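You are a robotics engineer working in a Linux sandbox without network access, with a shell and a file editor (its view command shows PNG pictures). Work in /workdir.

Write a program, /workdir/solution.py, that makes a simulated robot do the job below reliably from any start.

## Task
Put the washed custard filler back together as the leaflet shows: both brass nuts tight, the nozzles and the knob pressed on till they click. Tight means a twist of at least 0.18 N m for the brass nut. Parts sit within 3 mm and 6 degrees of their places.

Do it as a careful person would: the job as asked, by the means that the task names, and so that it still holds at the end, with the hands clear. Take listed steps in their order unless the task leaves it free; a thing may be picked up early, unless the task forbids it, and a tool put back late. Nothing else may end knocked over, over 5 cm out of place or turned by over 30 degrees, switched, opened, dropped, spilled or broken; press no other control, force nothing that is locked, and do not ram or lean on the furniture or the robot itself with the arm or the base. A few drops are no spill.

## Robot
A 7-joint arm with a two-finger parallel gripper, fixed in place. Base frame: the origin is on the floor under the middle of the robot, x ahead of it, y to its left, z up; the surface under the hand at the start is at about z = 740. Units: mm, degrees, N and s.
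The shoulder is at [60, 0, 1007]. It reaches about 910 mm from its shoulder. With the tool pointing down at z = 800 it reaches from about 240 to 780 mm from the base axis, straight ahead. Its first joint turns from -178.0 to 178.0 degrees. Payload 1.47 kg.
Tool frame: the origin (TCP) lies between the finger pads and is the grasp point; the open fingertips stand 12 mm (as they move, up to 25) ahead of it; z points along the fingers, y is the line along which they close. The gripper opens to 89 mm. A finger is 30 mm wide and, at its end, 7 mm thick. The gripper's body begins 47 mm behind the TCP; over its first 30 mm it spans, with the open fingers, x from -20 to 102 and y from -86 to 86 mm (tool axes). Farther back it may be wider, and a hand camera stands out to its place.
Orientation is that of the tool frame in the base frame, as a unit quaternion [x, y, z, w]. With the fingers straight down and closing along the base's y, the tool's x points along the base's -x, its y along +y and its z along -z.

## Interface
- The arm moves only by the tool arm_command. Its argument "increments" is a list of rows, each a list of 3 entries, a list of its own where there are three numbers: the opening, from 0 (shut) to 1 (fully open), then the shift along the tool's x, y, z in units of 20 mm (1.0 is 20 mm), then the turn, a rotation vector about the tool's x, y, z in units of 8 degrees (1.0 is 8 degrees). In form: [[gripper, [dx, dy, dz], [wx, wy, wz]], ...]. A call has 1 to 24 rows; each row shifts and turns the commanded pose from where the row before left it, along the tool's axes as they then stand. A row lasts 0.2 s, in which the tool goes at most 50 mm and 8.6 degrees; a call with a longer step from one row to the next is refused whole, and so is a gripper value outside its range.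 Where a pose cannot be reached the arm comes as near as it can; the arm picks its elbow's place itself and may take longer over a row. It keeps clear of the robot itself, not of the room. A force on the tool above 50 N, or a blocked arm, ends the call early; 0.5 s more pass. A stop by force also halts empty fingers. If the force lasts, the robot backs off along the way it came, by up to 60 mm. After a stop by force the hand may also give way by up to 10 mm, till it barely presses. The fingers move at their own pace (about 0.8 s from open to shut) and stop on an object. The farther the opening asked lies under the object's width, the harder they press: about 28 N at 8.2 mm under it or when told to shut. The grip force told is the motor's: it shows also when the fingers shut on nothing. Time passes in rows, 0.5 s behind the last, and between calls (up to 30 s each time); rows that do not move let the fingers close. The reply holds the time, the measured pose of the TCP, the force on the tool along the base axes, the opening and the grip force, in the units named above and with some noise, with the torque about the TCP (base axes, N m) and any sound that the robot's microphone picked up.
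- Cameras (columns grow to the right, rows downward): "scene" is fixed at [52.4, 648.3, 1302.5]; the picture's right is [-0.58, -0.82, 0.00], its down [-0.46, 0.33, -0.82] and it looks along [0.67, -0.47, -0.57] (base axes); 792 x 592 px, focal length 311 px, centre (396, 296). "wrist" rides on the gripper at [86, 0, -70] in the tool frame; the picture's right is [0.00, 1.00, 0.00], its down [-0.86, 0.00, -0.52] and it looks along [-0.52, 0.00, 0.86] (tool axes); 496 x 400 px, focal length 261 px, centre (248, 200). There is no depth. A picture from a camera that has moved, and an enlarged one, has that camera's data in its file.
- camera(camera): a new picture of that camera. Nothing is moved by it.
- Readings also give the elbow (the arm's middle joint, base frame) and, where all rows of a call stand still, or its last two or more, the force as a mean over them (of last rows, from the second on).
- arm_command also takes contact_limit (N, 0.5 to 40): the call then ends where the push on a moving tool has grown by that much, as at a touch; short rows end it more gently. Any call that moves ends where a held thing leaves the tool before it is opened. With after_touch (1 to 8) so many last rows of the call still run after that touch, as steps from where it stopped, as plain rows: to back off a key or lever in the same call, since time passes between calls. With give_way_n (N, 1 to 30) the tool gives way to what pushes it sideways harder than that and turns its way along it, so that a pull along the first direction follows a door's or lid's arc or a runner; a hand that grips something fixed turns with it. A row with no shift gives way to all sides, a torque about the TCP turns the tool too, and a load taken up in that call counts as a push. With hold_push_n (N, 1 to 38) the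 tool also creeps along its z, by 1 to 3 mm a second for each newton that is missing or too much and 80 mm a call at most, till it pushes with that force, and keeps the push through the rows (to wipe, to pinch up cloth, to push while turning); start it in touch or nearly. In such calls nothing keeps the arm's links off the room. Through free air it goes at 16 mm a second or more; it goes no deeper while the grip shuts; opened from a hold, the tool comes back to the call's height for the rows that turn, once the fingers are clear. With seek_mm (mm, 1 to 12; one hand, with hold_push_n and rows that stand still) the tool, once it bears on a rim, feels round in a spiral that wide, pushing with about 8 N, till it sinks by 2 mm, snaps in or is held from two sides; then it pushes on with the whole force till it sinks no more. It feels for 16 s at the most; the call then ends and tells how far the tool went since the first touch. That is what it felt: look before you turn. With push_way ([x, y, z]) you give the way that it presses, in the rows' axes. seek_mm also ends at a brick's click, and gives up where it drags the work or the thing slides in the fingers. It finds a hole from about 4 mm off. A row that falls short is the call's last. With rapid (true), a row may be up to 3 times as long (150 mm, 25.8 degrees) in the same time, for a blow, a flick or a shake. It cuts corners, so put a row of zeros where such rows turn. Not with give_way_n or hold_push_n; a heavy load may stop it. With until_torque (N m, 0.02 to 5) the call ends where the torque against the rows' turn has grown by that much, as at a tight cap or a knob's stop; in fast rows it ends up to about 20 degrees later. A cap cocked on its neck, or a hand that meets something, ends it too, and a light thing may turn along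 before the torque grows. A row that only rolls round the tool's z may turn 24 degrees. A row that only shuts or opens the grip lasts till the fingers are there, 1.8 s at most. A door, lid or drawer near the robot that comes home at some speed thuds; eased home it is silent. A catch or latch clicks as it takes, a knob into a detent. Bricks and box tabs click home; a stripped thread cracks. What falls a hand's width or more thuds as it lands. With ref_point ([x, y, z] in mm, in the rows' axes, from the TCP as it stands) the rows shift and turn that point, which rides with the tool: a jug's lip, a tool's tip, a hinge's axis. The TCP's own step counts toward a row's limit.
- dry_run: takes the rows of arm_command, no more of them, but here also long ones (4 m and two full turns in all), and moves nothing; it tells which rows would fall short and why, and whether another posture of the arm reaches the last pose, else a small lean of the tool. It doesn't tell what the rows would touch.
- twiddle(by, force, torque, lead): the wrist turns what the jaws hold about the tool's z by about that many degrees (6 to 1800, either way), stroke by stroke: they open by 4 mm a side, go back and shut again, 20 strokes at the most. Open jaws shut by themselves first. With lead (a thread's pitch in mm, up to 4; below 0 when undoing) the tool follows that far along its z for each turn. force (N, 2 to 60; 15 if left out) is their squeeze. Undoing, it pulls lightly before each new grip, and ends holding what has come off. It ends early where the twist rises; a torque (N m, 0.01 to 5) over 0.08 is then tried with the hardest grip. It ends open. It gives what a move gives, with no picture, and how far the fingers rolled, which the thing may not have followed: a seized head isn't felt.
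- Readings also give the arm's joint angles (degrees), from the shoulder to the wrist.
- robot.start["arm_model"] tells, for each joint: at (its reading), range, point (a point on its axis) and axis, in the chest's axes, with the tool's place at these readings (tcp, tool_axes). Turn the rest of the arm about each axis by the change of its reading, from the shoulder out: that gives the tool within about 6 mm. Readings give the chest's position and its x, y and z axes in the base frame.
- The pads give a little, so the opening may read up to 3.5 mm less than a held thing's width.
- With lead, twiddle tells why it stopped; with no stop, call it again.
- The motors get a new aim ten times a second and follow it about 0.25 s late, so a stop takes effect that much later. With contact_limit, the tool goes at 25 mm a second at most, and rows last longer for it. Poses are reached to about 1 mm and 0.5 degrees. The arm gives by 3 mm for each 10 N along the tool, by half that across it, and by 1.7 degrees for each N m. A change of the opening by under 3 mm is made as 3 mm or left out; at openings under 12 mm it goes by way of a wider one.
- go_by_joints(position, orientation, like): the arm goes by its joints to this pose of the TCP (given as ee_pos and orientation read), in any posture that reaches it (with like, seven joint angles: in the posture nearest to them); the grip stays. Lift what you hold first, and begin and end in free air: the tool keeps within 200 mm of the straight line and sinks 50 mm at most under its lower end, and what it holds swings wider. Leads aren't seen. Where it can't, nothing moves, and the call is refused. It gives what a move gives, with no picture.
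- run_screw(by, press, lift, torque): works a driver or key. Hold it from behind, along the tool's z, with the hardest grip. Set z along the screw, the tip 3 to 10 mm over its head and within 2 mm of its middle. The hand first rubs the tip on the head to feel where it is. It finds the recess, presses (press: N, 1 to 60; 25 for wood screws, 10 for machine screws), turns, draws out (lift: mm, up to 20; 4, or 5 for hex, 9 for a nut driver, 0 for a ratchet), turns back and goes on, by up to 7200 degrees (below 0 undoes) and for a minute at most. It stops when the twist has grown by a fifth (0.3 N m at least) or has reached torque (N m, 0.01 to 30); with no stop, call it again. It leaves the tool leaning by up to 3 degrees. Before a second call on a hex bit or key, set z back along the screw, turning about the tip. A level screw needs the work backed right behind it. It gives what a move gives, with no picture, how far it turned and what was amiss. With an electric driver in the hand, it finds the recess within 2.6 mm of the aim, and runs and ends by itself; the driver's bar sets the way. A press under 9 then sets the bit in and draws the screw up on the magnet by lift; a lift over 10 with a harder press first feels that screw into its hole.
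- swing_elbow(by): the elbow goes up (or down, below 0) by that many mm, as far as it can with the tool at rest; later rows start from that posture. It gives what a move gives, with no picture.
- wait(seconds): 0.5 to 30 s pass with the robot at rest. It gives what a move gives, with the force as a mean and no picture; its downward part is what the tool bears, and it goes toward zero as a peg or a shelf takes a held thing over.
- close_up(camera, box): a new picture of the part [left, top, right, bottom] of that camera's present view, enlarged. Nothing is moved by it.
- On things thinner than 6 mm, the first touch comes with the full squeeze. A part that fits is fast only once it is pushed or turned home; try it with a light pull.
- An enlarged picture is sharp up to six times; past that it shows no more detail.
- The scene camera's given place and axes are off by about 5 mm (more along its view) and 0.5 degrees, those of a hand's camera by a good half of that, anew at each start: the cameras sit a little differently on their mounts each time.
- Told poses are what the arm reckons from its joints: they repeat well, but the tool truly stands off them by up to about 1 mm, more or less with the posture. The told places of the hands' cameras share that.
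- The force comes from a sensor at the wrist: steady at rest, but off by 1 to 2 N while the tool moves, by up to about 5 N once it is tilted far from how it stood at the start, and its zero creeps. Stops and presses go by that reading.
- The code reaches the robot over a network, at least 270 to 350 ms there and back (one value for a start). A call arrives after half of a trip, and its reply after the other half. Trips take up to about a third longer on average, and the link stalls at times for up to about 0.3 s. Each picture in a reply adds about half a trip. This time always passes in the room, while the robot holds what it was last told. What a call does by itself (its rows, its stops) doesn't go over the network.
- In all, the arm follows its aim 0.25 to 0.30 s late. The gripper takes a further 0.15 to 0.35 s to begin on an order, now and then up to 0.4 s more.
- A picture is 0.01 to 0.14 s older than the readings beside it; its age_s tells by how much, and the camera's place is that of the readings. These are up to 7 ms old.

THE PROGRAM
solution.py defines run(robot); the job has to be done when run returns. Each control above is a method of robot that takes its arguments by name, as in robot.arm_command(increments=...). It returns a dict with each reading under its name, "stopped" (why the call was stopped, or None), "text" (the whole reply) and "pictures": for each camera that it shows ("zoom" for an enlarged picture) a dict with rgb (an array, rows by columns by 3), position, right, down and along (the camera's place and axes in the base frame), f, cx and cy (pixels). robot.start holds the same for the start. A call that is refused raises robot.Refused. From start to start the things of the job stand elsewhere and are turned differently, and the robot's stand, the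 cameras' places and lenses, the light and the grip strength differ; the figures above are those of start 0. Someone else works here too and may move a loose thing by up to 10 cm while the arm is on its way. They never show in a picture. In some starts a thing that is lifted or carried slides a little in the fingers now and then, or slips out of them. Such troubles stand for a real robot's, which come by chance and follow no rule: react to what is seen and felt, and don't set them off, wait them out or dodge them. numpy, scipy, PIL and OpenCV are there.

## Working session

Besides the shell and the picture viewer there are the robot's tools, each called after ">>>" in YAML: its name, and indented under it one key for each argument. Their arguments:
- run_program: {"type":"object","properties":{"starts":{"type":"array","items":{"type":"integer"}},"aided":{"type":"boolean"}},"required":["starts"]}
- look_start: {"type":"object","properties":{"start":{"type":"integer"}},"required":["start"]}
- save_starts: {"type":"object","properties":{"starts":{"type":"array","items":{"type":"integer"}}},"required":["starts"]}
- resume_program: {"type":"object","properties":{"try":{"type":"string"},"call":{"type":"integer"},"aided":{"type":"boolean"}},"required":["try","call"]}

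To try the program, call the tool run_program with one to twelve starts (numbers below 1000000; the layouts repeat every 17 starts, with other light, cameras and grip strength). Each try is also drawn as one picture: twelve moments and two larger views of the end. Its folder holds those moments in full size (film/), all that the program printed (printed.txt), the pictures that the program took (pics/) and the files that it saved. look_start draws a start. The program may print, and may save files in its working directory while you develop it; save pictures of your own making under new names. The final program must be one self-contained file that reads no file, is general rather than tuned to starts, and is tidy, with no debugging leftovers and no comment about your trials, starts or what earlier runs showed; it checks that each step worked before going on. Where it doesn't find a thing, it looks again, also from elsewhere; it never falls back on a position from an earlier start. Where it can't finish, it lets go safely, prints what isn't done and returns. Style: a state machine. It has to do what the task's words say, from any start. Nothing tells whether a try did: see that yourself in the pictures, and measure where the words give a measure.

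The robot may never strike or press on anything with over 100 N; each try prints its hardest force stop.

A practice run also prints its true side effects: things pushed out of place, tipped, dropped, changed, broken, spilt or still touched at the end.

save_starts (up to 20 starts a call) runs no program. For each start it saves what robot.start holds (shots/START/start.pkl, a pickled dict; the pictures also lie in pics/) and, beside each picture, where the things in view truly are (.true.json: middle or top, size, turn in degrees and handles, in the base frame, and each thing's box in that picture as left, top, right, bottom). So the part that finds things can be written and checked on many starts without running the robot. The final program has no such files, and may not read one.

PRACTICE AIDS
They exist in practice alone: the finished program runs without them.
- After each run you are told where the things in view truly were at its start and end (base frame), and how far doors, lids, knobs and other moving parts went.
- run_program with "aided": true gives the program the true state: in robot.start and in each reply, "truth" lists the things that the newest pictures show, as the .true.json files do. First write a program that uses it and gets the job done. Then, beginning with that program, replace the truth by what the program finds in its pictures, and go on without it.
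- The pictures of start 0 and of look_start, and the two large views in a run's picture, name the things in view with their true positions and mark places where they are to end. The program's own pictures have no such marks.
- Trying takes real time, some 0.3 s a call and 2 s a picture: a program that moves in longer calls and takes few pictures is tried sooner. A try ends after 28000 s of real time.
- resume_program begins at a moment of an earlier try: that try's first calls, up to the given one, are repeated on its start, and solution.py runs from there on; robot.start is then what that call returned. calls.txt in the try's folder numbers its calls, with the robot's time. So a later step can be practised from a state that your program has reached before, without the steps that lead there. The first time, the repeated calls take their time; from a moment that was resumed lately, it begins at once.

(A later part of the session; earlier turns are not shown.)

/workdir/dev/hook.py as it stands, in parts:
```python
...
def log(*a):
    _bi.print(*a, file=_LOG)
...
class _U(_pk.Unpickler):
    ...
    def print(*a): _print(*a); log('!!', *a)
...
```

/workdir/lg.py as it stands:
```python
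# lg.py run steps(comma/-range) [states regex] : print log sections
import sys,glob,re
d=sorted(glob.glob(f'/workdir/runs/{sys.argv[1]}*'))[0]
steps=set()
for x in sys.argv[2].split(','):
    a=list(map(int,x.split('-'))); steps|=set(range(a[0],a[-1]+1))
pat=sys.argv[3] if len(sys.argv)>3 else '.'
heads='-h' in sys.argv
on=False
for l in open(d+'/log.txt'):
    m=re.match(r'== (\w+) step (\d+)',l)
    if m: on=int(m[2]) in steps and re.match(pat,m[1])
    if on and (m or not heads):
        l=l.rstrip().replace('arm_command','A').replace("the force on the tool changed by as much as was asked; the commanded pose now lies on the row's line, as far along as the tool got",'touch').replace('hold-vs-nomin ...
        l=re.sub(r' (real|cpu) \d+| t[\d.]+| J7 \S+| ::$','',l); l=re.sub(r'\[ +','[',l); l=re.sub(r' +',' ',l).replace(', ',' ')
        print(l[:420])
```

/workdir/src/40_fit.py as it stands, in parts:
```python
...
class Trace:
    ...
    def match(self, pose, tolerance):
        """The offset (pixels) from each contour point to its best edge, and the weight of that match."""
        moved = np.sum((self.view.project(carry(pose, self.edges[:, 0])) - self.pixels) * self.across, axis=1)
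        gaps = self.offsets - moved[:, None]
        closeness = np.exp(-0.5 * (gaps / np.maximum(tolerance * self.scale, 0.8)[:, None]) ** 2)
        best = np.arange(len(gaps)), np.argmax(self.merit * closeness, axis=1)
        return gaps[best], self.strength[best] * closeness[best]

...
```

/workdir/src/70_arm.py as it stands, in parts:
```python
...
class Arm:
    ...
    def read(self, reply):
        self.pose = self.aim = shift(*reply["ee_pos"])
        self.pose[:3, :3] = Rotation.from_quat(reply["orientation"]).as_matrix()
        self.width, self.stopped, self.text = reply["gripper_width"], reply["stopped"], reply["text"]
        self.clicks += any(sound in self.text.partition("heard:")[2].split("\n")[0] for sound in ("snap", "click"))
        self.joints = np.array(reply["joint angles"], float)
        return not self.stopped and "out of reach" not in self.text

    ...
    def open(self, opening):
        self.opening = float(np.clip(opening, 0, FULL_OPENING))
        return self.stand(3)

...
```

View /tmp/a.png

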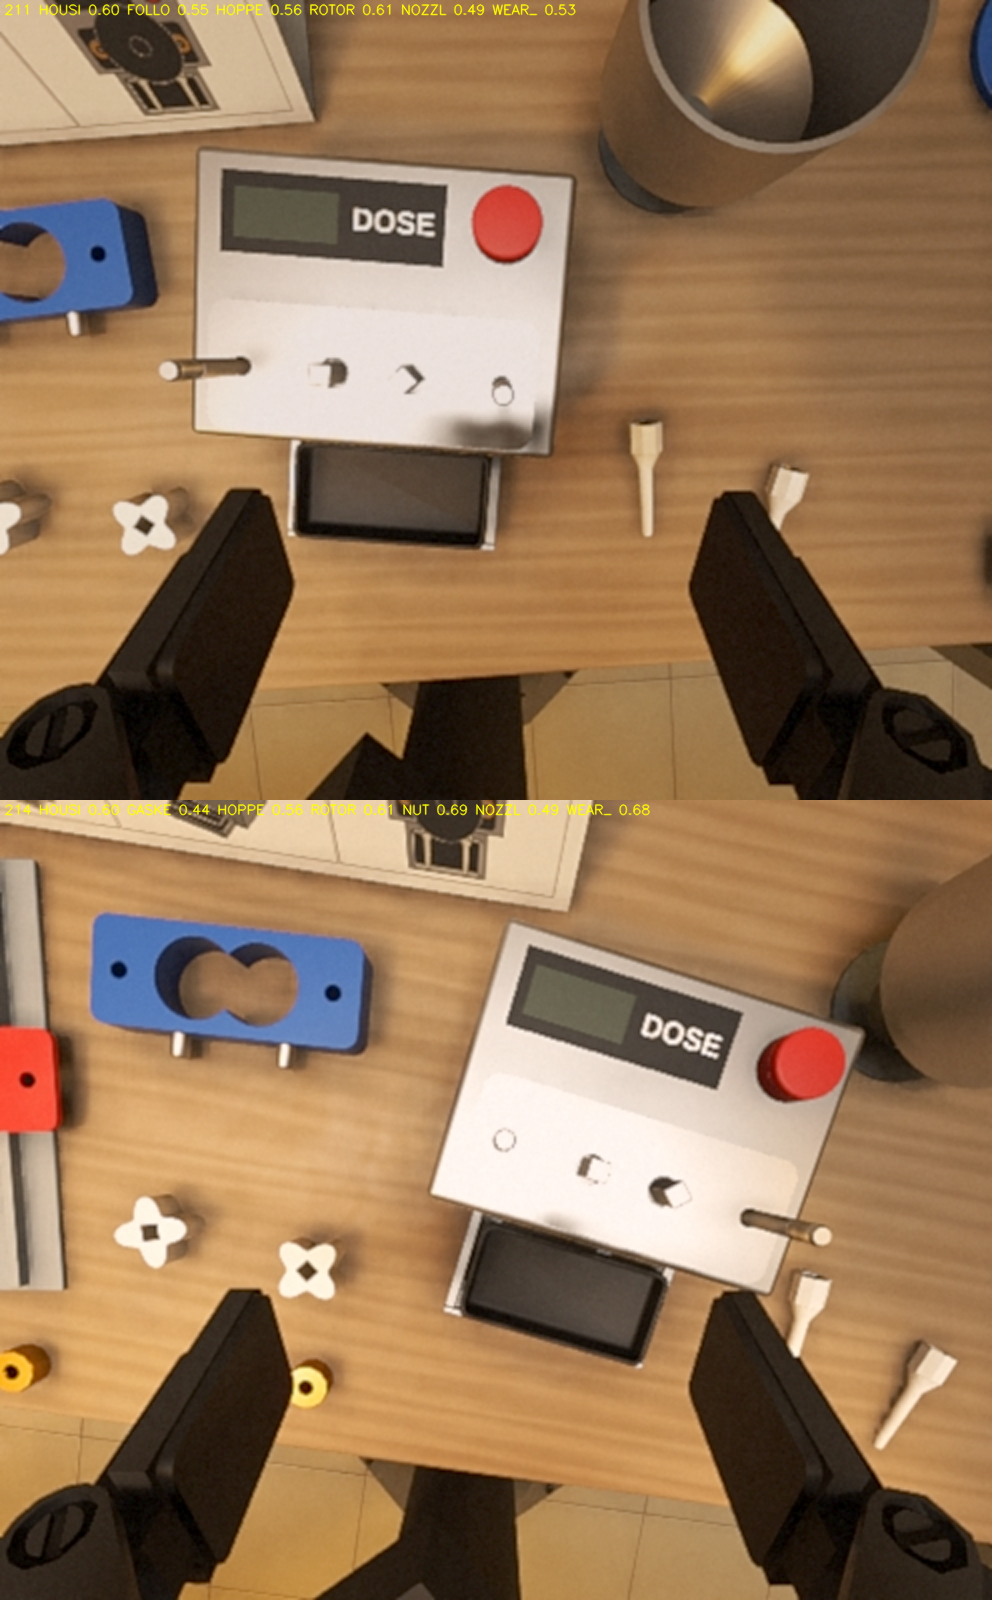

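```bash
cd /workdir && cat src/30_parts.py src/40_fit.py
```

```text
# ---------------------------------------------------------------- the hand

def fingertip(opening):
    """How far the fingertips stand ahead of the TCP; the linkage swings them forward as it shuts."""
    return np.sqrt(55.0 ** 2 - (opening / 2 - 8.94) ** 2) - 29.74


def rod(radius, z0, z1, chamfer=0.0):
    top = [(radius, z1 - chamfer), (radius - chamfer, z1)] if chamfer else [(radius, z1)]
    return [(0, z0), (radius, z0), *top, (0, z1)]


def pebble(radius, z0, z1, fillet):
    return np.vstack([[(0, z0)], arc(fillet, radius - fillet, z0 + fillet, -90, 0, 5),
                      arc(fillet, radius - fillet, z1 - fillet, 0, 90, 5), [(0, z1)]])


def block(x0, x1, y0, y1, z0, z1, spacing=8.0):
    return Prism(rectangle(x0, x1, y0, y1), z0, z1, spacing=spacing)


def side_view(outline, half_width):
    """A prism from an outline in the y-z plane."""
    return Moved(Prism(outline, -half_width, half_width, spacing=8), turn(z=90) @ turn(x=90))


FINGER = Shape(block(-15, 15, 0, 7, -22, 0, 4), block(-16, 16, 0, 13, -45, -18, 5),
               side_view([(0, -45), (5, -53), (24, -68), (33, -61), (18, -40)], 17))
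KNUCKLE = Shape(side_view([(-6, -6), (44, 4), (51, 13), (41, 45), (30, 45)], 9))
PALM = Shape(block(-20, 20, -46, 46, -80, -47), block(-29, 29, -52, 52, -115, -80),
             block(-38, 38, -48, 48, -150, -115), block(-60, -30, -20, 20, -150, -92),
             block(72, 114, -17, 17, -100, -62), block(38, 72, -10, 10, -140, -95),
             Turned(rod(48, -220, -150), spacing=12), Turned(rod(55, -300, -220), spacing=12))
WRIST = Shape(Turned(pebble(62, -58, 58, 45), spacing=12))


def fingers(tool, opening):
    return [(FINGER, tool @ turn(z=side) @ shift(0, opening / 2, fingertip(opening))) for side in (0, 180)]


def knuckles(tool, opening):
    angle = 40.2 - np.degrees(np.arcsin((opening / 2 - 8.94) / 55))
    return [(KNUCKLE, tool @ turn(z=side) @ shift(0, 35, -91) @ turn(x=angle)) for side in (0, 180)]


class Grip:
    """A way to hold a part: `tool` is the tool's pose in the part's frame, `hold` the part's in the tool's once shut.

    The pads pinch at the origin of `frame`, closing along its y, and reach `depth` mm past it along its z.
    The hand may `lean` in the pads' plane, or `cant` out of it if the part rolls round to meet them.
    Unless it `carries`, the grip only serves to shift a part on the table."""

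    def __init__(self, frame, width, depth, lean=0.0, cant=0.0, cost=0.0, gape=14.0, carries=True):
        past = (depth - 15 * abs(np.sin(np.radians(lean)))) / np.cos(np.radians(lean))
        offset = turn(y=lean) @ shift(z=past - fingertip(width))
        self.tool, self.hold = frame @ turn(x=cant) @ offset, inverse(frame @ offset)
        self.frame, self.carries, self.lift, self.least_room = frame, carries, 40.0 if carries else 6.0, 0.8
        self.width, self.opening, self.cost = width, width + gape, cost + abs(lean) / 20 + abs(cant) / 4

    def pivoted(self, rotation):
        """A turn about the place of the pinch, in the part's frame."""
        return self.frame @ rotation @ inverse(self.frame)

    def shut(self, hold):
        """This grip with the part at a given pose in the fingers."""
        grip = copy.copy(self)
        grip.tool, grip.hold, grip.least_room = inverse(hold), hold, -1.0
        return grip


def grips(height, width, depth, yaws, leans=(0,), radius=0.0, **options):
    """Grips from above, at `radius` from the part's axis, with the camera on either side."""
    return [Grip(turn(z=yaw) @ shift(0, radius, height) @ turn(z=side) @ turn(x=180), width, depth, lean, **options)
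            for yaw in yaws for side in ((0, 180) if radius else (0,)) for lean in leans]


def side_grips(height, width, depth, spins, leans=(0,), rolls=(0, 180), **options):
    """Grips on a part that lies on its side; at a roll of 90 the pads close along its axis."""
    return [Grip(turn(z=spin) @ shift(z=height) @ turn(y=90) @ turn(z=roll), width, depth, lean, **options)
            for spin in spins for roll in rolls for lean in leans]


def edge_grips(radius, thickness, yaws, slides=(0,)):
    """Makeshift grips across the thickness of a flat part whose edge stands up."""
    return [Grip(turn(z=yaw) @ shift(radius, slide, thickness / 2) @ turn(y=-90) @ turn(z=roll), thickness, 6, cant=cant,
                 cost=4 + abs(slide) / 20, gape=10 + abs(cant) / 2.5, carries=False)
            for yaw in yaws for slide in slides for roll in (90, 270) for cant in (0, 20, -20, 35, -35)]


def slant_grips(width, thickness):
    """Makeshift grips across the width of a plate that has one long edge on the table."""
    return [Grip(turn(z=yaw) @ shift(slide, 0, thickness / 2) @ turn(x=180 + slant), width * cos + thickness * abs(sin),
                 (width * abs(sin) + thickness * cos) / 2 - short, cost=3 + short + abs(slide) / 20, gape=10, carries=False)
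            for slant in range(-40, 41, 2) for cos, sin in [turn(z=slant)[:2, 0]]
            for yaw in (0, 180) for slide in (0, -30, 30) for short in (1, thickness / 2)]


# ---------------------------------------------------------------- the things on the table

class Kind:
    """A sort of thing: its shape and colour, the poses in which it can lie, and how it may be held.

    It looks the same after every `period` degrees about its z (0: it is round).
    If it is `two_sided`, it also looks the same upside down, at least from afar."""

    def __init__(self, name, shape, colour, period, holds=(), makeshifts=(), rests=(np.eye(4),), count=1,
                 two_sided=False, stand_off=25.0):
        self.name, self.shape, self.colour, self.period, self.stand_off = name, shape, colour, period, stand_off
        self.grips, self.makeshifts, self.count, self.two_sided = list(holds), list(makeshifts), count, two_sided
        self.rests = [grounded(shape, rest) for rest in rests]
        self.spins = [turn(z=angle) for angle in np.arange(0, 360, period or 15)]
        self.ups = np.array([(rest @ spin)[2, :3] for rest in rests for spin in self.spins])

    def yaws(self, pose, step):
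        """The turns about the vertical that make the thing look different from how it lies."""
        return np.arange(0, (self.period or 1) if abs(pose[2, 2]) > 0.99 else 360, step)

    def overturned(self, pose):
        return pose @ about(self.shape.middle, turn(y=180))

    def face_up(self, pose):
        return self.overturned(pose) if self.two_sided and pose[2, 2] < -0.3 else pose

    def levelled(self, pose):
        """The way of lying on the table that is nearest to a pose, at the origin."""
        return grounded(self.shape, pose @ swing(self.ups[np.argmax(self.ups @ pose[2, :3])], pose[2, :3]))

    def pinches(self):
        """Makeshift grips for a part that has tumbled: from all round each line of closing, also with the pads' corners."""
        lines = {grip.frame.tobytes(): grip for grip in self.grips}.values()
        slides = (0, -0.5 * self.shape.radius, 0.5 * self.shape.radius) if self.period >= 180 else (0,)
        return [Grip(line.frame @ shift(slide) @ turn(y=pitch) @ shift(aside), line.width, depth, gape=10, carries=False,
                     cost=6 - depth / 2 + abs(slide) / 20 + abs(aside) / 9)
                for line in lines for slide in slides for pitch in ALL_ROUND
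                for aside, depth in ((0, 7), (0, 2.5), (9, 4.5), (-9, 4.5))] + self.makeshifts


def bottom(shape, pose):
    return float(carry(pose, shape.edges[:, 0])[:, 2].min())


def grounded(shape, pose):
    """The pose shifted so that the body stands on the origin."""
    return shift(*-carry(pose, shape.middle)[:2], -bottom(shape, pose)) @ pose


def pump_plate(thickness, *holes):
    return Prism(rectangle(-73, 73, -29, 29, 8), 0, thickness, [arc(4.6, 58), arc(4.6, -58), *holes])


def pump_chamber(radius):
    waist = np.degrees(np.arccos(17 / radius))
    return np.vstack([arc(radius, 17, 0, waist - 180, 180 - waist, 40)[:-1],
                      arc(radius, -17, 0, waist, 360 - waist, 40)[:-1]])


def lobes():
    return arc(1, steps=120) * (16 + 4.5 * np.cos(4 * np.radians(np.arange(0, 360, 3))))[:, None]


ALL_ROUND = range(0, 360, 15)
FLATS = range(0, 360, 45)
LEANS = (0, 12, -12, 22, -22, 32, -32, 42, -42)

TABLE_TOP = Kind("table", Shape(Turned(rod(2, 0, 1), core=(498, 273), spacing=8)), "wood", 180)
LEAFLET = Kind("leaflet", Shape(block(-212, 212, -6, 6, 0, 8, 4)), "light", 180)
LEAFLET_BOARD = Shape(side_view([(-12, 0), (190, 0), (190, 280), (150, 280)], 215))
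WALL = Shape(block(-600, 600, 275, 335, 0, 800, 200))
SUPPORT = Shape(block(-90, 90, -55, 55, -15, 5))
STAND = Kind("hopper stand", Shape(Turned([(0, 0), (40, 0), (40, 5), (22, 5), (22, 19), (18, 19), (18, 5), (0, 5)])),
             "grey", 0)
BASE = Kind("filler base", Shape(
    Turned(pebble(3, 5, 80, 3), (0, 30), (82, 62), 3), block(-72, 28, 50, 86, 78, 80.1, 1.5),
    Turned(rod(4, 80, 138, 1), (-58, 0)), Turned(rod(4, 80, 138, 1), (58, 0)), Turned(rod(3, 80, 91, 0.6), (55, 68)),
    Prism(arc(6.2, -17, 0, 45, 405, 4), 80, 106), Prism(arc(6.2, 17, 0, steps=4), 80, 106),
    Prism(rectangle(-61.6, 61.6, -104.6, -35), 11, 17, [rectangle(-56.2, 56.2, -101.1, -42.8)], 4),
    block(-61, 61, -104, -35, 5, 11, 30), block(-40, 40, 0, 60, 0, 5, 30)), "light", 360)

KNOB = Kind("dose knob", Shape(Turned([(0, 11), (3.4, 11), (3.4, 0), *pebble(15, 0, 18, 1.2)[1:]], spacing=1)), "red", 0,
            grips(10, 30, 7, ALL_ROUND, LEANS[:5]), two_sided=True)
TRAY = Kind("drip tray", Shape(Turned(np.vstack([[(0, 0)], arc(2.5, 4.5, 2.5, -90, 0, 5), arc(1, 6, 19, 0, 180, 9),
                                                 arc(2, 3, 4.4, 0, -90, 5), [(0, 2.4)]]), core=(48, 21))), "dark", 180,
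            grips(14, 3, 6, (0, 180), LEANS[:3], radius=26.5, gape=17)
            + grips(10, 56, 3, (0, 180), cost=6, gape=10, carries=False),
            edge_grips(24, 20, (90, 270), (0, -30, 30)), two_sided=True)
WEAR_PLATE = Kind("wear plate", Shape(pump_plate(6, arc(7, 17), arc(7, -17))), "light", 180,
                  grips(3, 58, 3.5, (0, 180)) + grips(3, 58, 2, (0, 180), LEANS[:3], cost=1),
                  slant_grips(58, 6) + edge_grips(22, 6, (90, 270), (0, -40, 40)), two_sided=True)
ROTOR = Kind("lobe rotor", Shape(Prism(lobes(), 0, 22, [rectangle(-5, 5, -5, 5)], 1.2)), "light", 90,
             grips(14, 32, 8, (45, 135, 225, 315), LEANS[:5]), count=2, two_sided=True)
HOUSING = Kind("pump housing", Shape(pump_plate(24, pump_chamber(22.2)), *[
    Moved(Turned(rod(5, 0, 13, 1), spacing=1), shift(x, -29, 12) @ turn(x=90)) for x in (-30, 30)]), "blue", 360,
    grips(14, 58, 9, (0, 180), LEANS[:5]), edge_grips(20, 24, (90, 270), (0, -40, 40)), two_sided=True)
GASKET = Kind("pump gasket", Shape(pump_plate(4, pump_chamber(22.2))), "red", 180,
              grips(2, 58, 4, (0, 180)) + grips(2, 58, 1.2, (0, 180), LEANS[:3], cost=1),
              slant_grips(58, 4) + edge_grips(22, 4, (90, 270), (0, -40, 40)), two_sided=True)
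COVER = Kind("pump cover", Shape(pump_plate(8, arc(12)),
                                 Turned([(17, 7), (22, 7), (22, 24), (18.5, 24), (17, 22.5)])), "dark", 180,
             grips(16, 44, 6.5, ALL_ROUND, LEANS[:5]) + grips(4, 58, 3, (0, 180), cost=6, carries=False),
             edge_grips(22, 8, (90, 270), (-42, 42)))
NUT = Kind("brass nut", Shape(Prism(arc(12.9, steps=12), 0, 14, [arc(4.7, steps=12)], 1)), "brass", 30,
           grips(8, 25, 5.5, range(15, 360, 30), LEANS[:5]), count=2, two_sided=True)
NOZZLE = Kind("filling nozzle", Shape(Prism(arc(9.55, 0, 0, 22.5, 382.5, 8), 0, 17.7, [arc(5.4, steps=16)], 1.2),
                                      Turned([(0, 17.7), (8.8, 17.7), (4, 28.5), (2.9, 72), (0, 72)], spacing=1.2)),
              "light", 45,
              side_grips(18, 17.6, 6.5, FLATS, (0, 5, -5, 15, -15))
              + [grip for cant, depth in ((12, 4.5), (-12, 4.5), (18, 2.6), (-18, 2.6))
                 for grip in side_grips(18, 17.6, depth, FLATS, (5, -5), cant=cant, gape=10)]
              + side_grips(48, 7.5, 5, FLATS, (5, -5), cost=5, gape=10, carries=False)
              + side_grips(36, 72, 1.2, FLATS, rolls=(90, 270), cost=6, gape=10, carries=False),
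              rests=[turn(x=96)], count=2)
HOPPER = Kind("hopper", Shape(Turned([(13, 0), (16, 0), (16, 20), (52, 50), (52, 120), (49, 120), (49, 51.5),
                                      (13, 21.5)])), "steel", 0,
              grips(108, 6.5, 12, ALL_ROUND, LEANS, radius=48.7, gape=20)
              + side_grips(2, 32, 9, ALL_ROUND, cost=6, carries=False),
              rests=[np.eye(4), turn(x=90)], stand_off=46)
FOLLOWER = Kind("follower plate", Shape(Turned([(0, 0), (47.5, 0), (47.5, 5), (4.6, 5), (4.6, 43), (0, 43)]),
                                        Turned(pebble(11, 42, 58, 2))), "blue", 0,
                grips(50, 22, 12, ALL_ROUND, LEANS), edge_grips(41, 5, ALL_ROUND))
LID = Kind("hopper lid", Shape(Turned([(0, 0), (47.5, 0), (47.5, 6), (54, 6), (54, 10), (7, 10), (7, 19), (0, 19)]),
                               Turned(pebble(13, 18, 34, 3))), "dark", 0,
           grips(26, 26, 11, ALL_ROUND, LEANS), edge_grips(44, 10, ALL_ROUND))
PARTS = (HOUSING, GASKET, FOLLOWER, WEAR_PLATE, LID, COVER, TRAY, KNOB, HOPPER, ROTOR, NUT, NOZZLE)


class Step:
    """A part's seat in the frame of the thing that takes it.

    The part meets that thing `lead_in` mm before it is home. It slides on until `firm` mm are left,
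    for which it is pressed, screwed or, where the fingertips land first, let go."""

    def __init__(self, kind, host, seat, lead_in, firm=0):
        self.kind, self.host, self.seat, self.lead_in, self.firm = kind, host, seat, lead_in, firm


STEPS = (
    Step(KNOB, BASE, shift(55, 68, 80.5), 10, 1),
    Step(TRAY, BASE, shift(0, -72, 11), 6),
    Step(WEAR_PLATE, BASE, shift(z=80), 58, 1),
    Step(ROTOR, BASE, shift(-17, 0, 86), 20),
    Step(ROTOR, BASE, shift(17, 0, 86) @ turn(z=45), 20),
    Step(HOUSING, BASE, shift(z=86), 52),
    Step(GASKET, BASE, shift(z=110), 28, 2),
    Step(COVER, BASE, shift(z=114), 24),
    Step(NUT, BASE, shift(-58, 0, 122), 16, 7),
    Step(NUT, BASE, shift(58, 0, 122), 16, 7),
    Step(NOZZLE, HOUSING, shift(-30, -29, 12) @ turn(x=90), 13, 5),
    Step(NOZZLE, HOUSING, shift(30, -29, 12) @ turn(x=90), 13, 5),
    Step(HOPPER, COVER, shift(z=8), 16),
    Step(FOLLOWER, HOPPER, shift(z=50.5), 70),
    Step(LID, HOPPER, shift(z=114), 6),
)



# ---------------------------------------------------------------- pictures and model fitting

class View:
    """One picture with its camera pose and the things that block it, as (shape, pose) pairs."""

    def __init__(self, picture, correction=np.eye(4), screens=()):
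        self.told = shift(*picture["position"])
        axes = np.column_stack([picture["right"], picture["down"], picture["along"]])
        self.told[:3, :3] = Rotation.from_matrix(axes).as_matrix()
        self.pose = self.told @ correction
        self.focal = float(picture["f"])
        self.centre = np.array([picture["cx"], picture["cy"]], float) - 0.5
        self.rgb = np.asarray(picture["rgb"], np.float32)
        self.size = np.array(self.rgb.shape[1::-1])
        self.tone = 16 * np.sqrt(cv2.GaussianBlur(self.rgb, (0, 0), 0.8) + 12)
        self.screens = list(screens)
        self.colours = {}

    @property
    def eye(self):
        return self.pose[:3, 3]

    def depth(self, points):
        return (points - self.eye) @ self.pose[:3, 2]

    def project(self, points):
        local = carry(inverse(self.pose), points)
        return self.centre + self.focal * local[..., :2] / np.maximum(local[..., 2:], 1.0)

    def project_shifted(self, points, offsets):
        """The pixels of the points, one row for each offset."""
        local = np.float32(carry(inverse(self.pose), points)) + np.float32(offsets @ self.pose[:3, :3])[:, None]
        return np.float32(self.centre) + local[..., :2] * (self.focal / np.maximum(local[..., 2:], 1))

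    def contains(self, pixels, border=3):
        return np.all((pixels > border) & (pixels < self.size - 1 - border), axis=-1)

    def sees(self, points, others=()):
        free = self.contains(self.project(points)) & (self.depth(points) > 20)
        for blockers, margin in ((self.screens, 2.0), (others, 0.6)):
            for shape, pose in blockers:
                back = inverse(pose)
                free[free] = ~shape.hides(carry(back, points[free]), carry(back, self.eye), margin)
        return free

    def open_area(self, others=()):
        """1 where the picture is not blocked by the hand or by one of the other things, else 0."""
        area = np.ones(self.rgb.shape[:2], np.float32)
        area[int(max(0, self.centre[1] + 0.68 * self.focal)):] = 0
        for shape, pose in [*self.screens, *others]:
            for solid in shape.solids:
                points = carry(pose, solid.edges[::3, 0])
                pixels = self.project(points[self.depth(points) > 20])
                if len(pixels):
                    cv2.fillConvexPoly(area, cv2.convexHull(pixels.astype(np.int32)), 0)
        return cv2.erode(area, np.ones((5, 5)), borderValue=0)

    def colour(self, name):
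        """How well each pixel shows a colour (0 to 1), judged against the wood of the table."""
        if name not in self.colours:
            red, green, blue = np.moveaxis(np.log(cv2.GaussianBlur(self.rgb, (0, 0), 0.7) + 8), 2, 0)
            tint = np.stack([green, red - green, blue - green], axis=-1)
            woody = (red - blue > 0.5) & (np.abs(red - green - 0.33) < 0.13) & (red > 4.25)
            wood = np.median(tint[woody], axis=0) if woody.mean() > 0.03 else (4.9, 0.27, -0.47)
            light, warm, cool = np.moveaxis(tint - np.float32(wood), 2, 0)
            grey = ramp(cool - warm, 0.25, 0.45) * ramp(cool - warm, 1.2, 1.0)
            steel = np.maximum(ramp(warm, -0.04, -0.14), ramp(light, -0.5, -0.9))
            pale_brass = ramp(light, 0.1, 0.3) * ramp(warm, -0.08, -0.16) * ramp(cool, 0.35, 0.2)
            bare = np.minimum(ramp(np.hypot(1.5 * warm, cool), 0.3, 0.12), ramp(light, -0.9, -0.5))
            colours = {"wood": bare, "steel": steel, "grey": grey,
                       "light": grey * ramp(light, -0.25, 0.1), "dark": grey * ramp(light, -0.1, -0.35),
                       "red": ramp(warm, 0.35, 0.55) * ramp(cool, -0.25, -0.05), "blue": ramp(cool - warm, 0.95, 1.2),
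                       "brass": np.maximum(ramp(cool, -0.12, -0.3), pale_brass)}
            self.colours = {name: colours[name]}
        return self.colours[name]


def ramp(values, zero, one):
    return np.clip((values - zero) / (one - zero), 0, 1)


def sample(image, pixels):
    return cv2.remap(image, pixels.astype(np.float32), None, cv2.INTER_LINEAR, borderMode=cv2.BORDER_REPLICATE)


class Trace:
    """The contours of a shape in one view, and the picture's edges that lie across them."""

    def __init__(self, view, shape, pose, others=(), whole=False):
        edges, _ = shape.contours(carry(inverse(pose), view.eye))
        seen = np.ones(len(edges), bool) if whole else view.sees(carry(pose, edges[:, 0]), others)
        self.view, self.edges = view, edges[seen]

    def place(self, pose):
        self.points = carry(pose, self.edges[:, 0])
        self.pixels = self.view.project(self.points)
        self.along = unit(self.view.project(carry(pose, self.edges[:, 0] + 0.1 * self.edges[:, 1])) - self.pixels)
        self.across = self.along[:, ::-1] * (1, -1)
        self.scale = self.view.focal / self.view.depth(self.points)

    def scan(self, pose, reach):
        """Find the edges within `reach` mm on either side of each contour point."""
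        self.place(pose)
        half = int(np.clip(reach * np.median(self.scale), 3, 45)) + 2
        steps = np.arange(-half, half + 1.0)
        line = self.pixels[:, None] + steps[:, None] * self.across[:, None]
        left, middle, right = (sample(self.view.tone, line + k * self.along[:, None]) for k in (-1.5, 0, 1.5))
        mean = (left + middle + right) / 3
        slope = length(mean[:, 2:] - mean[:, :-2]) / 2
        slant = length(right - left)[:, 2:-2] / 3
        a, b, c = slope[:, :-2], slope[:, 1:-1], slope[:, 2:]
        peak = (b >= a) & (b > c)
        self.offsets = steps[2:-2] + np.where(peak, (a - c) / np.minimum(2 * (a - 2 * b + c), -1e-6), 0)
        self.strength = peak * b ** 2 / (b ** 2 + 4.0 ** 2 + 4 * slant ** 2)
        self.merit = self.strength * (b / (b + 20))

    def match(self, pose, tolerance):
        """The offset (pixels) from each contour point to its best edge, and the weight of that match."""
        moved = np.sum((self.view.project(carry(pose, self.edges[:, 0])) - self.pixels) * self.across, axis=1)
        gaps = self.offsets - moved[:, None]
        closeness = np.exp(-0.5 * (gaps / np.maximum(tolerance * self.scale, 0.8)[:, None]) ** 2)
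        best = np.arange(len(gaps)), np.argmax(self.merit * closeness, axis=1)
        return gaps[best], self.strength[best] * closeness[best]

    def jacobian(self, pivot):
        """Pixels across the contour for each mm of shift and each degree of turn about the pivot."""
        slope = np.sum(self.across * (self.pixels - self.view.centre), axis=1) / self.view.focal
        push = with_z(self.across, -slope) @ self.view.pose[:3, :3].T * self.scale[:, None]
        return np.hstack([push, np.radians(np.cross(self.points - pivot, push))])


class Fit:
    """A shape's pose drawn onto the edges in some views.

    `spread` is how far the guess may be off: three shifts and three turns along the axes of `frame`.
    `score` is the share of the `count` visible contour points that found an edge."""

    def __init__(self, views, shape, guess, spread, reach=5.0, others=(), frame=np.eye(4)):
        self.pose, self.score, self.count, self.traces = guess, 0.0, 0, []
        axes = np.kron(np.eye(2), frame[:3, :3])
        prior = axes @ np.diag(np.asarray(spread, float) ** -2) @ axes.T
        for tolerance in [t for t in (8, 5, 3, 2, 1.2, 0.7, 0.4, 0.25) if t <= 0.6 * reach]:
            if not self.traces or tolerance in (3, 0.7):
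                traces = [Trace(view, shape, self.pose, others) for view in views]
                self.traces = [t for t in traces if len(t.edges) >= 12]
                if not self.traces:
                    return
            for trace in self.traces:
                trace.scan(self.pose, 2.5 * tolerance)
            for _ in range(5):
                self.improve(shape, guess, prior, tolerance)
        weights = np.concatenate([trace.match(self.pose, 0.4)[1] for trace in self.traces])
        self.score, self.count = float(weights.mean()), len(weights)

    def improve(self, shape, guess, prior, tolerance):
        pivot = carry(self.pose, shape.middle)
        strayed = np.append(pivot - carry(guess, shape.middle), rotvec(self.pose @ inverse(guess)))
        matrix, vector = prior.copy(), -prior @ strayed
        for trace in self.traces:
            gaps, weights = trace.match(self.pose, tolerance)
            rows = trace.jacobian(pivot)
            weights = weights / (2 * np.maximum(tolerance * trace.scale, 0.8)) ** 2
            matrix += rows.T @ (rows * weights[:, None])
            vector += rows.T @ (gaps * weights)
        step = np.linalg.solve(matrix, vector)
        self.pose = shift(*step[:3]) @ about(pivot, turn(*step[3:])) @ self.pose


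def calibrate(views, shape, pose):
    """The hand camera's true place on its mount, from views of one upright thing at several rolls."""
    correction = np.eye(4)
    prior = np.diag(np.array([50, 50, 0.01, 0.01, 0.01, 20, 4, 4, 4, 0.4, 0.4, 0.4]) ** -2.0)
    matches = []
    for view in views:
        fit = Fit([view], shape, pose, (5, 5, 5, 0.5, 0.5, 3), reach=9)
        for trace in fit.traces:
            trace.scan(fit.pose, 1.0)
            gaps, weights = trace.match(fit.pose, 0.3)
            matches.append((trace, trace.pixels + gaps[:, None] * trace.across, weights))
    for _ in range(4):
        matrix = prior.copy()
        vector = -prior @ np.concatenate([np.zeros(6), correction[:3, 3], rotvec(correction)])
        for trace, found, weights in matches:
            trace.place(pose)
            camera = -trace.jacobian(trace.view.eye) @ np.kron(np.eye(2), trace.view.pose[:3, :3])
            rows = np.hstack([trace.jacobian(pose[:3, 3]), camera])
            matrix += rows.T @ (rows * weights[:, None]) / 25
            vector += rows.T @ (np.sum((found - trace.pixels) * trace.across, axis=1) * weights) / 25
        step = np.linalg.solve(matrix, vector)
        pose = shift(*step[:3]) @ about(pose[:3, 3], turn(*step[3:6])) @ pose
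        correction = correction @ shift(*step[6:9]) @ turn(*step[9:])
        for view in views:
            view.pose = view.told @ correction
    return correction, pose
```

```bash
cd /workdir && cat dev/hook.py | head -80; for k in WEAR_PLATE; do for r in runs/02[5-8]_start*; do awk '/^== verify step 2 /{f=1;next} f&&/fit WEAR/{print $3,$5,$6; exit}' $r/log.txt; done | tr '\n' ';'; done
```

```text
# ================================================================ DEV HOOKS (not part of the final program)
import pickle as _pk, os as _os, time as _time, sys as _sys, re as _re, traceback as _tb, io as _io
from PIL import Image as _Im
np.set_printoptions(precision=2, suppress=True, linewidth=200)
cv2.setNumThreads(1)
_LOG = open('log.txt', 'w', buffering=1) if DEV.get('live') else None
_S = dict(calls=0, pic=0, state='', clock=0, job=None)
import builtins as _bi
def log(*a):
    _bi.print(*a, file=_LOG)
def pstr(P):
    return f"{P[:3,3]} {rotvec(P)}"
class _Spy:
    def __init__(s, r): s._r = r; s.start = r.start; s.Refused = r.Refused
    def __getattr__(s, name):
        f = getattr(s._r, name)
        def g(**kw):
            r = f(**kw); _S['calls'] += 1
            opts = {k: (np.round(v, 2).tolist()) for k, v in kw.items() if k not in ('increments', 'camera', 'box')}
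            if 'clock' in r:
                _S['clock'] = r['clock']
                known = ('clock', 'ee_pos', 'orientation', 'contact_force', 'mean force', 'torque', 'gripper_width', 'grasp_force', 'joint angles', 'elbow', 'chest', 'joints allow')
                extra = ' | '.join(l for l in r['text'].splitlines() if l.strip() and not l.startswith(known))
                log(f"   #{_S['calls']} t{r['clock']} {name}[{len(kw.get('increments', []))}] {opts or ''} p{r['ee_pos']} F{r.get('mean force', r['contact_force'])} T{r['torque']} w{r['gripper_width']} g{r['grasp_force']} J7 {','.join(str(round(x)) for x in r['joint angles'] + r['elbow'])} :: {extra}")
            elif name == 'dry_run':
                if 'fall short' in r['text'] or _S['calls'] < 5: log('   dry', r['text'])
            elif 'truth' in r: _S['truth'] = r['truth']
            return r
        return g
_look = Arm.look
def _look2(self, *a, **k):
    v = _look(self, *a, **k); v.n = _S['calls']
    _os.makedirs('v', exist_ok=True)
    _pk.dump(dict(rgb=v.rgb.astype('u1'), position=v.told[:3, 3], right=v.told[:3, 0], down=v.told[:3, 1], along=v.told[:3, 2], f=v.focal, cx=v.centre[0] + .5, cy=v.centre[1] + .5, pose=self.pose, w=self.width, corr=self.correction), open(f'v/{v.n}.pkl', 'wb'))
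    return v
_KINDS = {k: v for k, v in list(globals().items()) if isinstance(v, Kind)}
_fit = Fit.__init__
_FITS = []
def _fit2(self, views, shape, guess, *a, **k):
    _fit(self, views, shape, guess, *a, **k)
    if _S['state'] in ('sweep', 'take_stock') or shape is TABLE_TOP.shape: return
    name = ([n for n, v in _KINDS.items() if v.shape is shape] + ['?'])[0]
    n = [getattr(v, 'n', -1) for v in views]
    log(f"      fit {name} v{n} score {self.score:.2f} n{sum(len(t.edges) for t in self.traces)} at {carry(self.pose, shape.middle)} moved {carry(self.pose, shape.middle) - carry(guess, shape.middle)} {rotvec(self.pose @ inverse(guess))}")
    for t in self.traces:
        _FITS.append(dict(n=getattr(t.view, 'n', -1), name=name, state=_S['state'], pose=self.pose, guess=guess, score=self.score, px=t.view.project(carry(self.pose, t.edges[:, 0])).astype('f4'), w=t.match(self.pose, 0.4)[1].astype('f2')))
_GLOBAL = {}
for _k, _v in list(globals().items()):
    if isinstance(_v, Shape): _GLOBAL[_k] = _v
    if isinstance(_v, Kind): _GLOBAL[_k] = _v; _GLOBAL[_k + '.shape'] = _v.shape
for _i, _v in enumerate(STEPS): _GLOBAL[f'step{_i}'] = _v
_IDS = {id(v): k for k, v in _GLOBAL.items()}
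class _P(_pk.Pickler):
    def persistent_id(s, o):
        if isinstance(o, _Spy): return 'robot'
        if isinstance(o, View) and hasattr(o, 'n'): return ('view', getattr(o, 'dir', _os.getcwd()), o.n, o.pose.tolist())
        return _IDS.get(id(o))
def load_view(d, n):
    p = _pk.load(open(f'{d}/v/{n}.pkl', 'rb')); v = View(p, p['corr'], fingers(p['pose'], p['w'])); v.n, v.dir, v.tool = n, d, p['pose']
    return v
class _U(_pk.Unpickler):
    robot = None
    def persistent_load(s, k):
        if k == 'robot': return s.robot
        if isinstance(k, tuple):
            v = load_view(k[1], k[2]); v.pose = np.array(k[3]); return v
        return _GLOBAL[k]
    def find_class(s, m, n):
        return globals()[n] if n in ('Job', 'Arm', 'World', 'Thing', 'Grip', 'View', 'Step') else super().find_class(m, n)
def _save(job, name):
    import types
    m = types.ModuleType('solmod'); _sys.modules['solmod'] = m
    for c in (Job, Arm, World, Thing, Grip, View, Step): c.__module__ = 'solmod'; setattr(m, c.__name__, c)
    _os.makedirs('s', exist_ok=True)
    _P(open(f"s/{_S['calls']}_{name}.pkl", 'wb')).dump(job)
    _pk.dump(_FITS, open('fits.pkl', 'wb'))
def load_job(path, robot=None):
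    u = _U(open(path, 'rb')); u.robot = robot
v[114] 0.77 n272;v[132] 0.63 n272;v[120] 0.57 n267;v[135] 0.59 n271;v[117] 0.61 n276;v[136] 0.46 n272;v[117] 0.65 n280;v[118] 0.48 n267;v[120] 0.67 n277;v[116] 0.69 n282;v[139] 0.72 n271;v[141] 0.55 n276;v[196] 0.57 n264;v[231] 0.67 n278;v[373] 0.45 n277;v[378] 0.61 n276;v[140] 0.49 n271;v[301] 0.62 n279;v[122] 0.63 n267;v[146] 0.42 n280;v[239] 0.54 n285;v[212] 0.71 n284;v[236] 0.59 n264;
```

```bash
cd /workdir && python3 lg.py 028_start91 6 | grep -v "^ fit" | cut -c1-200 | head -50; grep -n "above 50\|force" runs/028_start91/log.txt | cut -c1-300 | head
```

```text
== choose step 6 pump gasket call 324
== approach step 6 pump gasket call 324
 #326 A[13] p[203.7 546.6 852.3] F[-0.5 1.0 0.9] T[-0.13 -0.07 0.0] w71.5 g0.0 :: stops so far: 1 the hardest at 56 N
 #328 A[3] p[203.9 545.8 799.0] F[-0.6 0.3 0.4] T[-0.03 -0.1 0.01] w71.5 g0.0 :: stops so far: 1 the hardest at 56 N
== pick step 6 pump gasket call 328
 #330 A[6] {cl: 5} p[204.2 545.8 774.0] F[-0.4 0.5 0.5] T[-0.06 -0.07 0.0] w71.5 g0.1 :: stops so far: 1 the hardest at 56 N
 #331 A[3] p[204.2 545.5 773.7] F[-0.5 0.52 0.74] T[-0.06 -0.06 0.0] w58.0 g27.6 :: stops so far: 1 the hardest at 56 N
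== lift step 6 pump gasket call 331 H [0.44 0. 0. ] [0. 0. 0.] to-seat [-381.5 1.01 -96.43] [0.85 -0.48 179.12]
 #332 A[4] p[203.8 545.7 814.5] F[-0.5 0.4 0.1] T[-0.06 -0.08 0.0] w58.0 g27.3 :: stops so far: 1 the hardest at 56 N
== carry step 6 pump gasket call 333 H [0.7 0.02 0.09] [0. -0.34 -0.04] to-seat [-381.7 0.73 -55.96] [0.32 -0.51 179.16]
 #335 A[14] p[336.6 225.8 938.4] F[-0.9 0.6 0.1] T[-0.08 -0.13 0.0] w58.0 g27.6 :: stops so far: 1 the hardest at 56 N
 #336 A[7] {cl: 5} p[336.6 225.8 869.0] F[-0.3 0.3 0.9] T[-0.03 -0.06 0.01] w58.0 g28.1 :: stops so far: 1 the hardest at 56 N
INJECTED wall drop pump gasket 2 height 109
 #337 A[3] p[336.6 225.9 869.3] F[-0.62 0.55 0.46] T[-0.05 -0.1 0.0] w75.6 g0.2 :: stops so far: 1 the hardest at 56 N
 #338 A[3] p[336.7 225.9 869.3] F[-0.59 0.62 0.46] T[-0.07 -0.12 0.0] w0.0 g22.6 :: stops so far: 1 the hardest at 56 N
!! pump gasket carry: injected wall drop
== recover step 6 pump gasket call 338 H [0.7 0.02 0.09] [0. -0.34 -0.04] to-seat [-60.4 -128.15 -1.71] [-0.01 -0.61 179.37]
 #339 A[1] p[336.7 225.9 869.3] F[-0.6 0.61 0.44] T[-0.06 -0.07 0.01] w0.0 g22.6 :: stops so far: 1 the hardest at 56 N
 #340 A[3] p[336.7 225.9 869.3] F[-0.59 0.61 0.48] T[-0.05 -0.09 0.0] w72.0 g0.2 :: stops so far: 1 the hardest at 56 N
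 #341 A[4] p[336.9 226.0 949.3] F[-0.2 0.0 0.1] T[0.01 -0.02 0.01] w72.0 g0.2 :: stops so far: 1 the hardest at 56 N
== search step 6 pump gasket call 341
 #342 A[17] p[448.3 315.7 1090.1] F[-0.2 0.4 0.8] T[-0.05 -0.03 0.0] w88.8 g0.1 :: stops so far: 1 the hardest at 56 N
 #343 go_by_joints[0] {'position': [448.3 315.7 1090.1] 'orientation': [0.94 0.34 -0.0 -0.0] 'like': [-45.83 -5.67 81.6 93.87 4.93 79.93 -3.72]} p[448.5 316.0 1089.4] F[-0.6 0.8 0.7] T[-0.1 -0.11 0.0]
 #344 go_by_joints[0] {'position': [448.3 315.7 1090.1] 'orientation': [0.94 0.34 -0.0 -0.0] 'like': [-3.36 -2.83 40.8 96.93 2.47 74.97 -1.93]} p[448.8 315.8 1090.6] F[-0.4 0.6 0.8] T[-0.07 -0.08 0.01
 #345 go_by_joints[0] {'position': [448.3 315.7 1090.1] 'orientation': [0.94 0.34 -0.0 -0.0] 'like': [39.11 0.0 0.0 100.0 0.0 70.0 -0.15]} p[448.6 316.2 1090.2] F[-0.3 0.1 -0.1] T[0.0 -0.05 0.01] w88.
 #346 A[9] p[338.2 160.4 961.7] F[-0.3 0.4 0.7] T[-0.07 -0.01 -0.03] w88.8 g0.1 :: stops so far: 1 the hardest at 56 N
 #349 A[4] p[272.0 242.6 961.2] F[-0.4 0.3 0.3] T[-0.04 -0.06 -0.03] w88.8 g0.0 :: stops so far: 1 the hardest at 56 N
== choose step 6 pump gasket call 350
== approach step 6 pump gasket call 350
 #352 A[12] p[331.7 189.5 849.1] F[-0.7 0.3 0.5] T[-0.03 -0.12 0.0] w0.0 g20.8 :: stops so far: 1 the hardest at 56 N
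 #355 A[3] p[331.8 189.0 794.0] F[-0.5 0.3 0.7] T[-0.03 -0.09 0.01] w0.0 g20.8 :: stops so far: 1 the hardest at 56 N
== pick step 6 pump gasket call 355
 #357 A[6] {cl: 5} p[332.2 189.2 769.7] F[-0.6 0.2 0.6] T[-0.02 -0.1 0.0] w0.0 g21.0 :: stops so far: 1 the hardest at 56 N
== drag step 6 pump gasket call 357
 #358 A[6] {'hold_push_n': 6 'push_way': [-0.0 -0.01 1.0]} p[336.5 180.5 768.2] F[-3.2 1.3 6.1] T[-0.08 -0.04 0.0] w0.0 g21.4 :: stops so far: 1 the hardest at 56 N
 #359 A[4] p[336.9 179.5 846.8] F[-0.4 0.6 0.4] T[-0.06 -0.09 -0.01] w0.0 g20.8 :: stops so far: 1 the hardest at 56 N
== search step 6 pump gasket call 359
 #361 A[15] p[336.5 146.8 958.7] F[-0.5 0.2 0.3] T[-0.02 -0.06 -0.03] w88.8 g0.2 :: stops so far: 1 the hardest at 56 N
 #364 A[5] p[272.1 231.0 958.7] F[-0.9 0.7 0.3] T[-0.08 -0.13 -0.06] w88.8 g0.0 :: stops so far: 1 the hardest at 56 N
== choose step 6 pump gasket call 365
!! pump gasket choose: there is no way to grip it
== recover step 6 pump gasket call 365
 #366 A[1] p[272.4 230.7 958.7] F[-0.73 0.49 0.19] T[-0.1 -0.11 -0.06] w88.8 g0.0 :: stops so far: 1 the hardest at 56 N
 #367 A[3] p[272.4 230.7 958.7] F[-0.71 0.5 0.22] T[-0.07 -0.11 -0.05] w0.0 g22.8 :: stops so far: 1 the hardest at 56 N
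 #368 A[4] p[265.1 222.3 1036.2] F[-0.8 0.0 0.3] T[0.0 -0.12 -0.03] w0.0 g22.9 :: stops so far: 1 the hardest at 56 N
== search step 6 pump gasket call 368
 #370 A[6] p[338.4 146.4 959.7] F[-0.8 0.4 0.3] T[-0.04 -0.13 -0.04] w88.8 g0.1 :: stops so far: 1 the hardest at 56 N
 #373 A[5] p[262.6 241.7 960.0] F[-0.2 0.3 0.3] T[-0.04 -0.04 -0.02] w88.8 g0.1 :: stops so far: 1 the hardest at 56 N
== choose step 6 pump gasket call 374
!! pump gasket choose: there is no way to grip it
78:   #63 t113.5 arm_command[4] {'contact_limit': 6} p[380.3, 261.5, 853.3] F[-0.7, -0.3, 0.8] T[0.0, -0.08, -0.01] w29.5 g27.5 J7 104,-16,-68,148,-28,29,15,123,-47,1294 :: stopped in row 4: the force on the tool changed by as much as was asked; the commanded pose now lies on the row's line, as far 
83:   #67 t121.2 arm_command[6] {'contact_limit': 4} p[383.5, 265.1, 864.2] F[0.2, -0.2, 0.5] T[0.03, 0.02, 0.0] w0.0 g20.3 J7 119,-7,-79,137,-9,45,2,117,4,1299 :: stopped in row 6: the force on the tool changed by as much as was asked; the commanded pose now lies on the row's line, as far along as 
84:   #68 t123.0 arm_command[12] {'hold_push_n': 34} p[385.6, 266.2, 863.3] F[-9.74, -8.45, 23.07] T[-0.02, -0.03, 0.0] w0.0 g20.6 J7 124,0,-85,135,0,46,-5,101,33,1300 :: heard: snap | stops so far: 1, the hardest at 56 N | stopped in row 4: the force on the tool passed its limit at 56 N (the readin
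174:   #105 t197.1 arm_command[6] {'contact_limit': 5} p[609.1, -6.7, 785.4] F[-0.5, -0.3, 0.9] T[0.05, -0.01, 0.01] w20.4 g0.2 J7 0,29,-1,110,0,41,89,248,0,1238 :: stops so far: 1, the hardest at 56 N | stopped in row 6: the force on the tool changed by as much as was asked; the commanded pose now 
228:   #120 t222.4 arm_command[7] {'contact_limit': 5} p[610.9, -7.2, 785.1] F[0.0, -0.1, 0.5] T[0.01, -0.04, 0.0] w20.4 g0.1 J7 0,29,-1,109,1,41,88,249,0,1237 :: stops so far: 1, the hardest at 56 N | stopped in row 7: the force on the tool changed by as much as was asked; the commanded pose now li
319:   #158 t292.3 arm_command[3] {'contact_limit': 6} p[540.7, 341.6, 784.6] F[-0.4, 0.1, 0.9] T[-0.06, -0.1, 0.02] w2.8 g24.5 J7 11,40,29,97,-24,49,96,275,67,1202 :: stops so far: 1, the hardest at 56 N | stopped in row 3: the force on the tool changed by as much as was asked; the commanded pose n
322:   #160 t296.2 arm_command[6] {'contact_limit': 3} p[540.5, 341.9, 780.2] F[-0.5, -0.1, 0.4] T[-0.01, -0.05, -0.01] w20.0 g0.1 J7 11,40,29,97,-24,49,96,276,68,1200 :: stops so far: 1, the hardest at 56 N | stopped in row 5: the force on the tool changed by as much as was asked; the commanded pos
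429:   #209 t388.1 arm_command[16] {'contact_limit': 6} p[471.5, 271.9, 843.0] F[-0.9, 0.4, -1.5] T[-0.14, -0.2, -0.05] w58.0 g27.8 J7 24,14,10,121,-4,45,82,168,58,1278 :: stops so far: 1, the hardest at 56 N | stopped in row 16: the force on the tool changed by as much as was asked; the commanded p
559:   #270 t483.5 arm_command[7] {'contact_limit': 6} p[454.8, 288.8, 862.2] F[-1.4, 0.7, 0.7] T[-0.02, -0.07, 0.0] w31.2 g28.0 J7 -14,22,60,120,-42,57,116,202,12,1268 :: stops so far: 1, the hardest at 56 N | stopped in row 7: the force on the tool changed by as much as was asked; the commanded po
665:   #317 t571.1 arm_command[15] {'contact_limit': 6} p[470.9, 273.1, 889.8] F[-0.8, 0.5, -1.3] T[-0.05, -0.13, 0.0] w58.0 g28.0 J7 -19,17,56,118,-18,54,-88,180,4,1279 :: stops so far: 1, the hardest at 56 N | stopped in row 7: the force on the tool changed by as much as was asked; the commanded p
```

```bash
cd /workdir && cat > /tmp/drops.py <<'E'
import glob,re,collections
C=collections.Counter(); n=0
for f in sorted(glob.glob('runs/0[12]*_start*/log.txt')):
    L=open(f).read().split('\n'); run=f.split('/')[1]
    picks=sum(l.startswith('== lift') for l in L); n+=picks
    for i,l in enumerate(L):
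        if l.startswith('!!') and ('slipped' in l or 'left the tool' in l) and not any('INJECTED' in x for x in L[max(0,i-8):i]):
            m=re.match(r'!! (.*?), (\w+):',l)
            prev=[x for x in L[max(0,i-6):i] if 'left the tool' in x or ' #' in x]
            pl=[x for x in prev if 'left the tool' in x] or prev[-1:]
            info=''
            if pl:
                x=pl[0]; info=' '.join(re.findall(r'arm_command\[\d+\]|p\[[^\]]*\]|row \d+',x))
            print(run,m.groups() if m else l[:60],info); C[m.group(2) if m else '?']+=1
print(C,n)
E
python3 /tmp/drops.py; cat dev/inject.py | head -40
```

```text
015_start26 ('wear plate', 'carry') arm_command[24] p[409.3, 388.4, 943.2] row 24
015_start26 ('pump cover', 'lift') arm_command[4] p[208.8, 621.0, 827.3] row 4
015_start26 ('brass nut', 'carry') arm_command[12] p[256.4, 340.9, 947.9] row 6
020_start26 ('drip tray', 'lift') arm_command[4] p[574.1, 33.3, 813.9] row 4
020_start26 ('wear plate', 'carry') arm_command[24] p[101.2, 494.7, 815.3] row 4
023_start33 ('wear plate', 'lift') arm_command[4] p[-30.0, 546.6, 814.8] row 4
026_start51 ('pump gasket', 'insert') arm_command[6] p[506.0, 20.1, 878.1] row 6
026_start53 ('pump housing', 'lift') arm_command[4] p[614.3, 152.4, 807.7] row 4
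026_start53 ('pump housing', 'carry') arm_command[10] p[601.7, 93.2, 884.1] row 5
026_start61 ('wear plate', 'lift') arm_command[4] p[-13.4, 564.0, 816.3] row 4
026_start61 ('brass nut', 'carry') arm_command[16] p[81.3, 512.8, 808.4] row 6
026_start65 ('pump housing', 'lift') arm_command[4] p[541.4, 262.3, 806.6] row 4
027_start73 ('wear plate', 'lift') arm_command[4] p[79.1, 565.2, 814.4] row 4
027_start74 ('wear plate', 'carry') arm_command[24] p[213.5, 466.3, 814.9] row 11
028_start87 ('lobe rotor', 'carry') arm_command[24] p[706.1, -91.3, 875.4] row 9
028_start87 ('pump gasket', 'carry') arm_command[6] p[550.6, -20.8, 917.0] row 5
028_start87 ('pump gasket', 'set_down') arm_command[9] p[406.5, 109.1, 768.9] row 9
028_start90 ('drip tray', 'lift') arm_command[4] p[602.8, 198.2, 814.1]
028_start90 ('wear plate', 'insert') arm_command[16] p[405.3, 368.3, 884.1] row 7
028_start93 ('dose knob', 'set_down') arm_command[24] p[576.8, 410.5, 781.5] row 13
Counter({'carry': 8, 'lift': 8, 'insert': 2, 'set_down': 2}) 640
rng=np.random.default_rng(int(abs(sum(robot.start['ee_pos']))*10)); done=set(); _follow=Arm.follow
def follow(self,poses,**o):
    if _S['state']=='carry' and len(job.steps) not in done:
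        done.add(len(job.steps))
        if rng.random()<0.4:
            k=int(rng.integers(1,len(poses)+1)); _follow(self,poses[:k],**o)
            log('INJECTED drop',job.thing.kind.name,k,len(poses),'height',round(bottom(job.thing.kind.shape,self.pose@job.hold)-TABLE))
            self.open(job.grip.opening+4); self.open(0); self.stopped='injected drop'
            return False
    return _follow(self,poses,**o)
Arm.follow=follow
_give=Job.give_up
def give_up(self):
    _give(self)
    if self.step.kind in (KNOB,TRAY,ROTOR,NUT,NOZZLE,FOLLOWER):
        self.steps.pop(0); self.begin_step(); return self.choose
Job.give_up=give_up
_adv=Job.advance; T0=_time.time()
def advance(self,state):
    return None if _time.time()-T0>4500 else _adv(self,state)
Job.advance=advance
```

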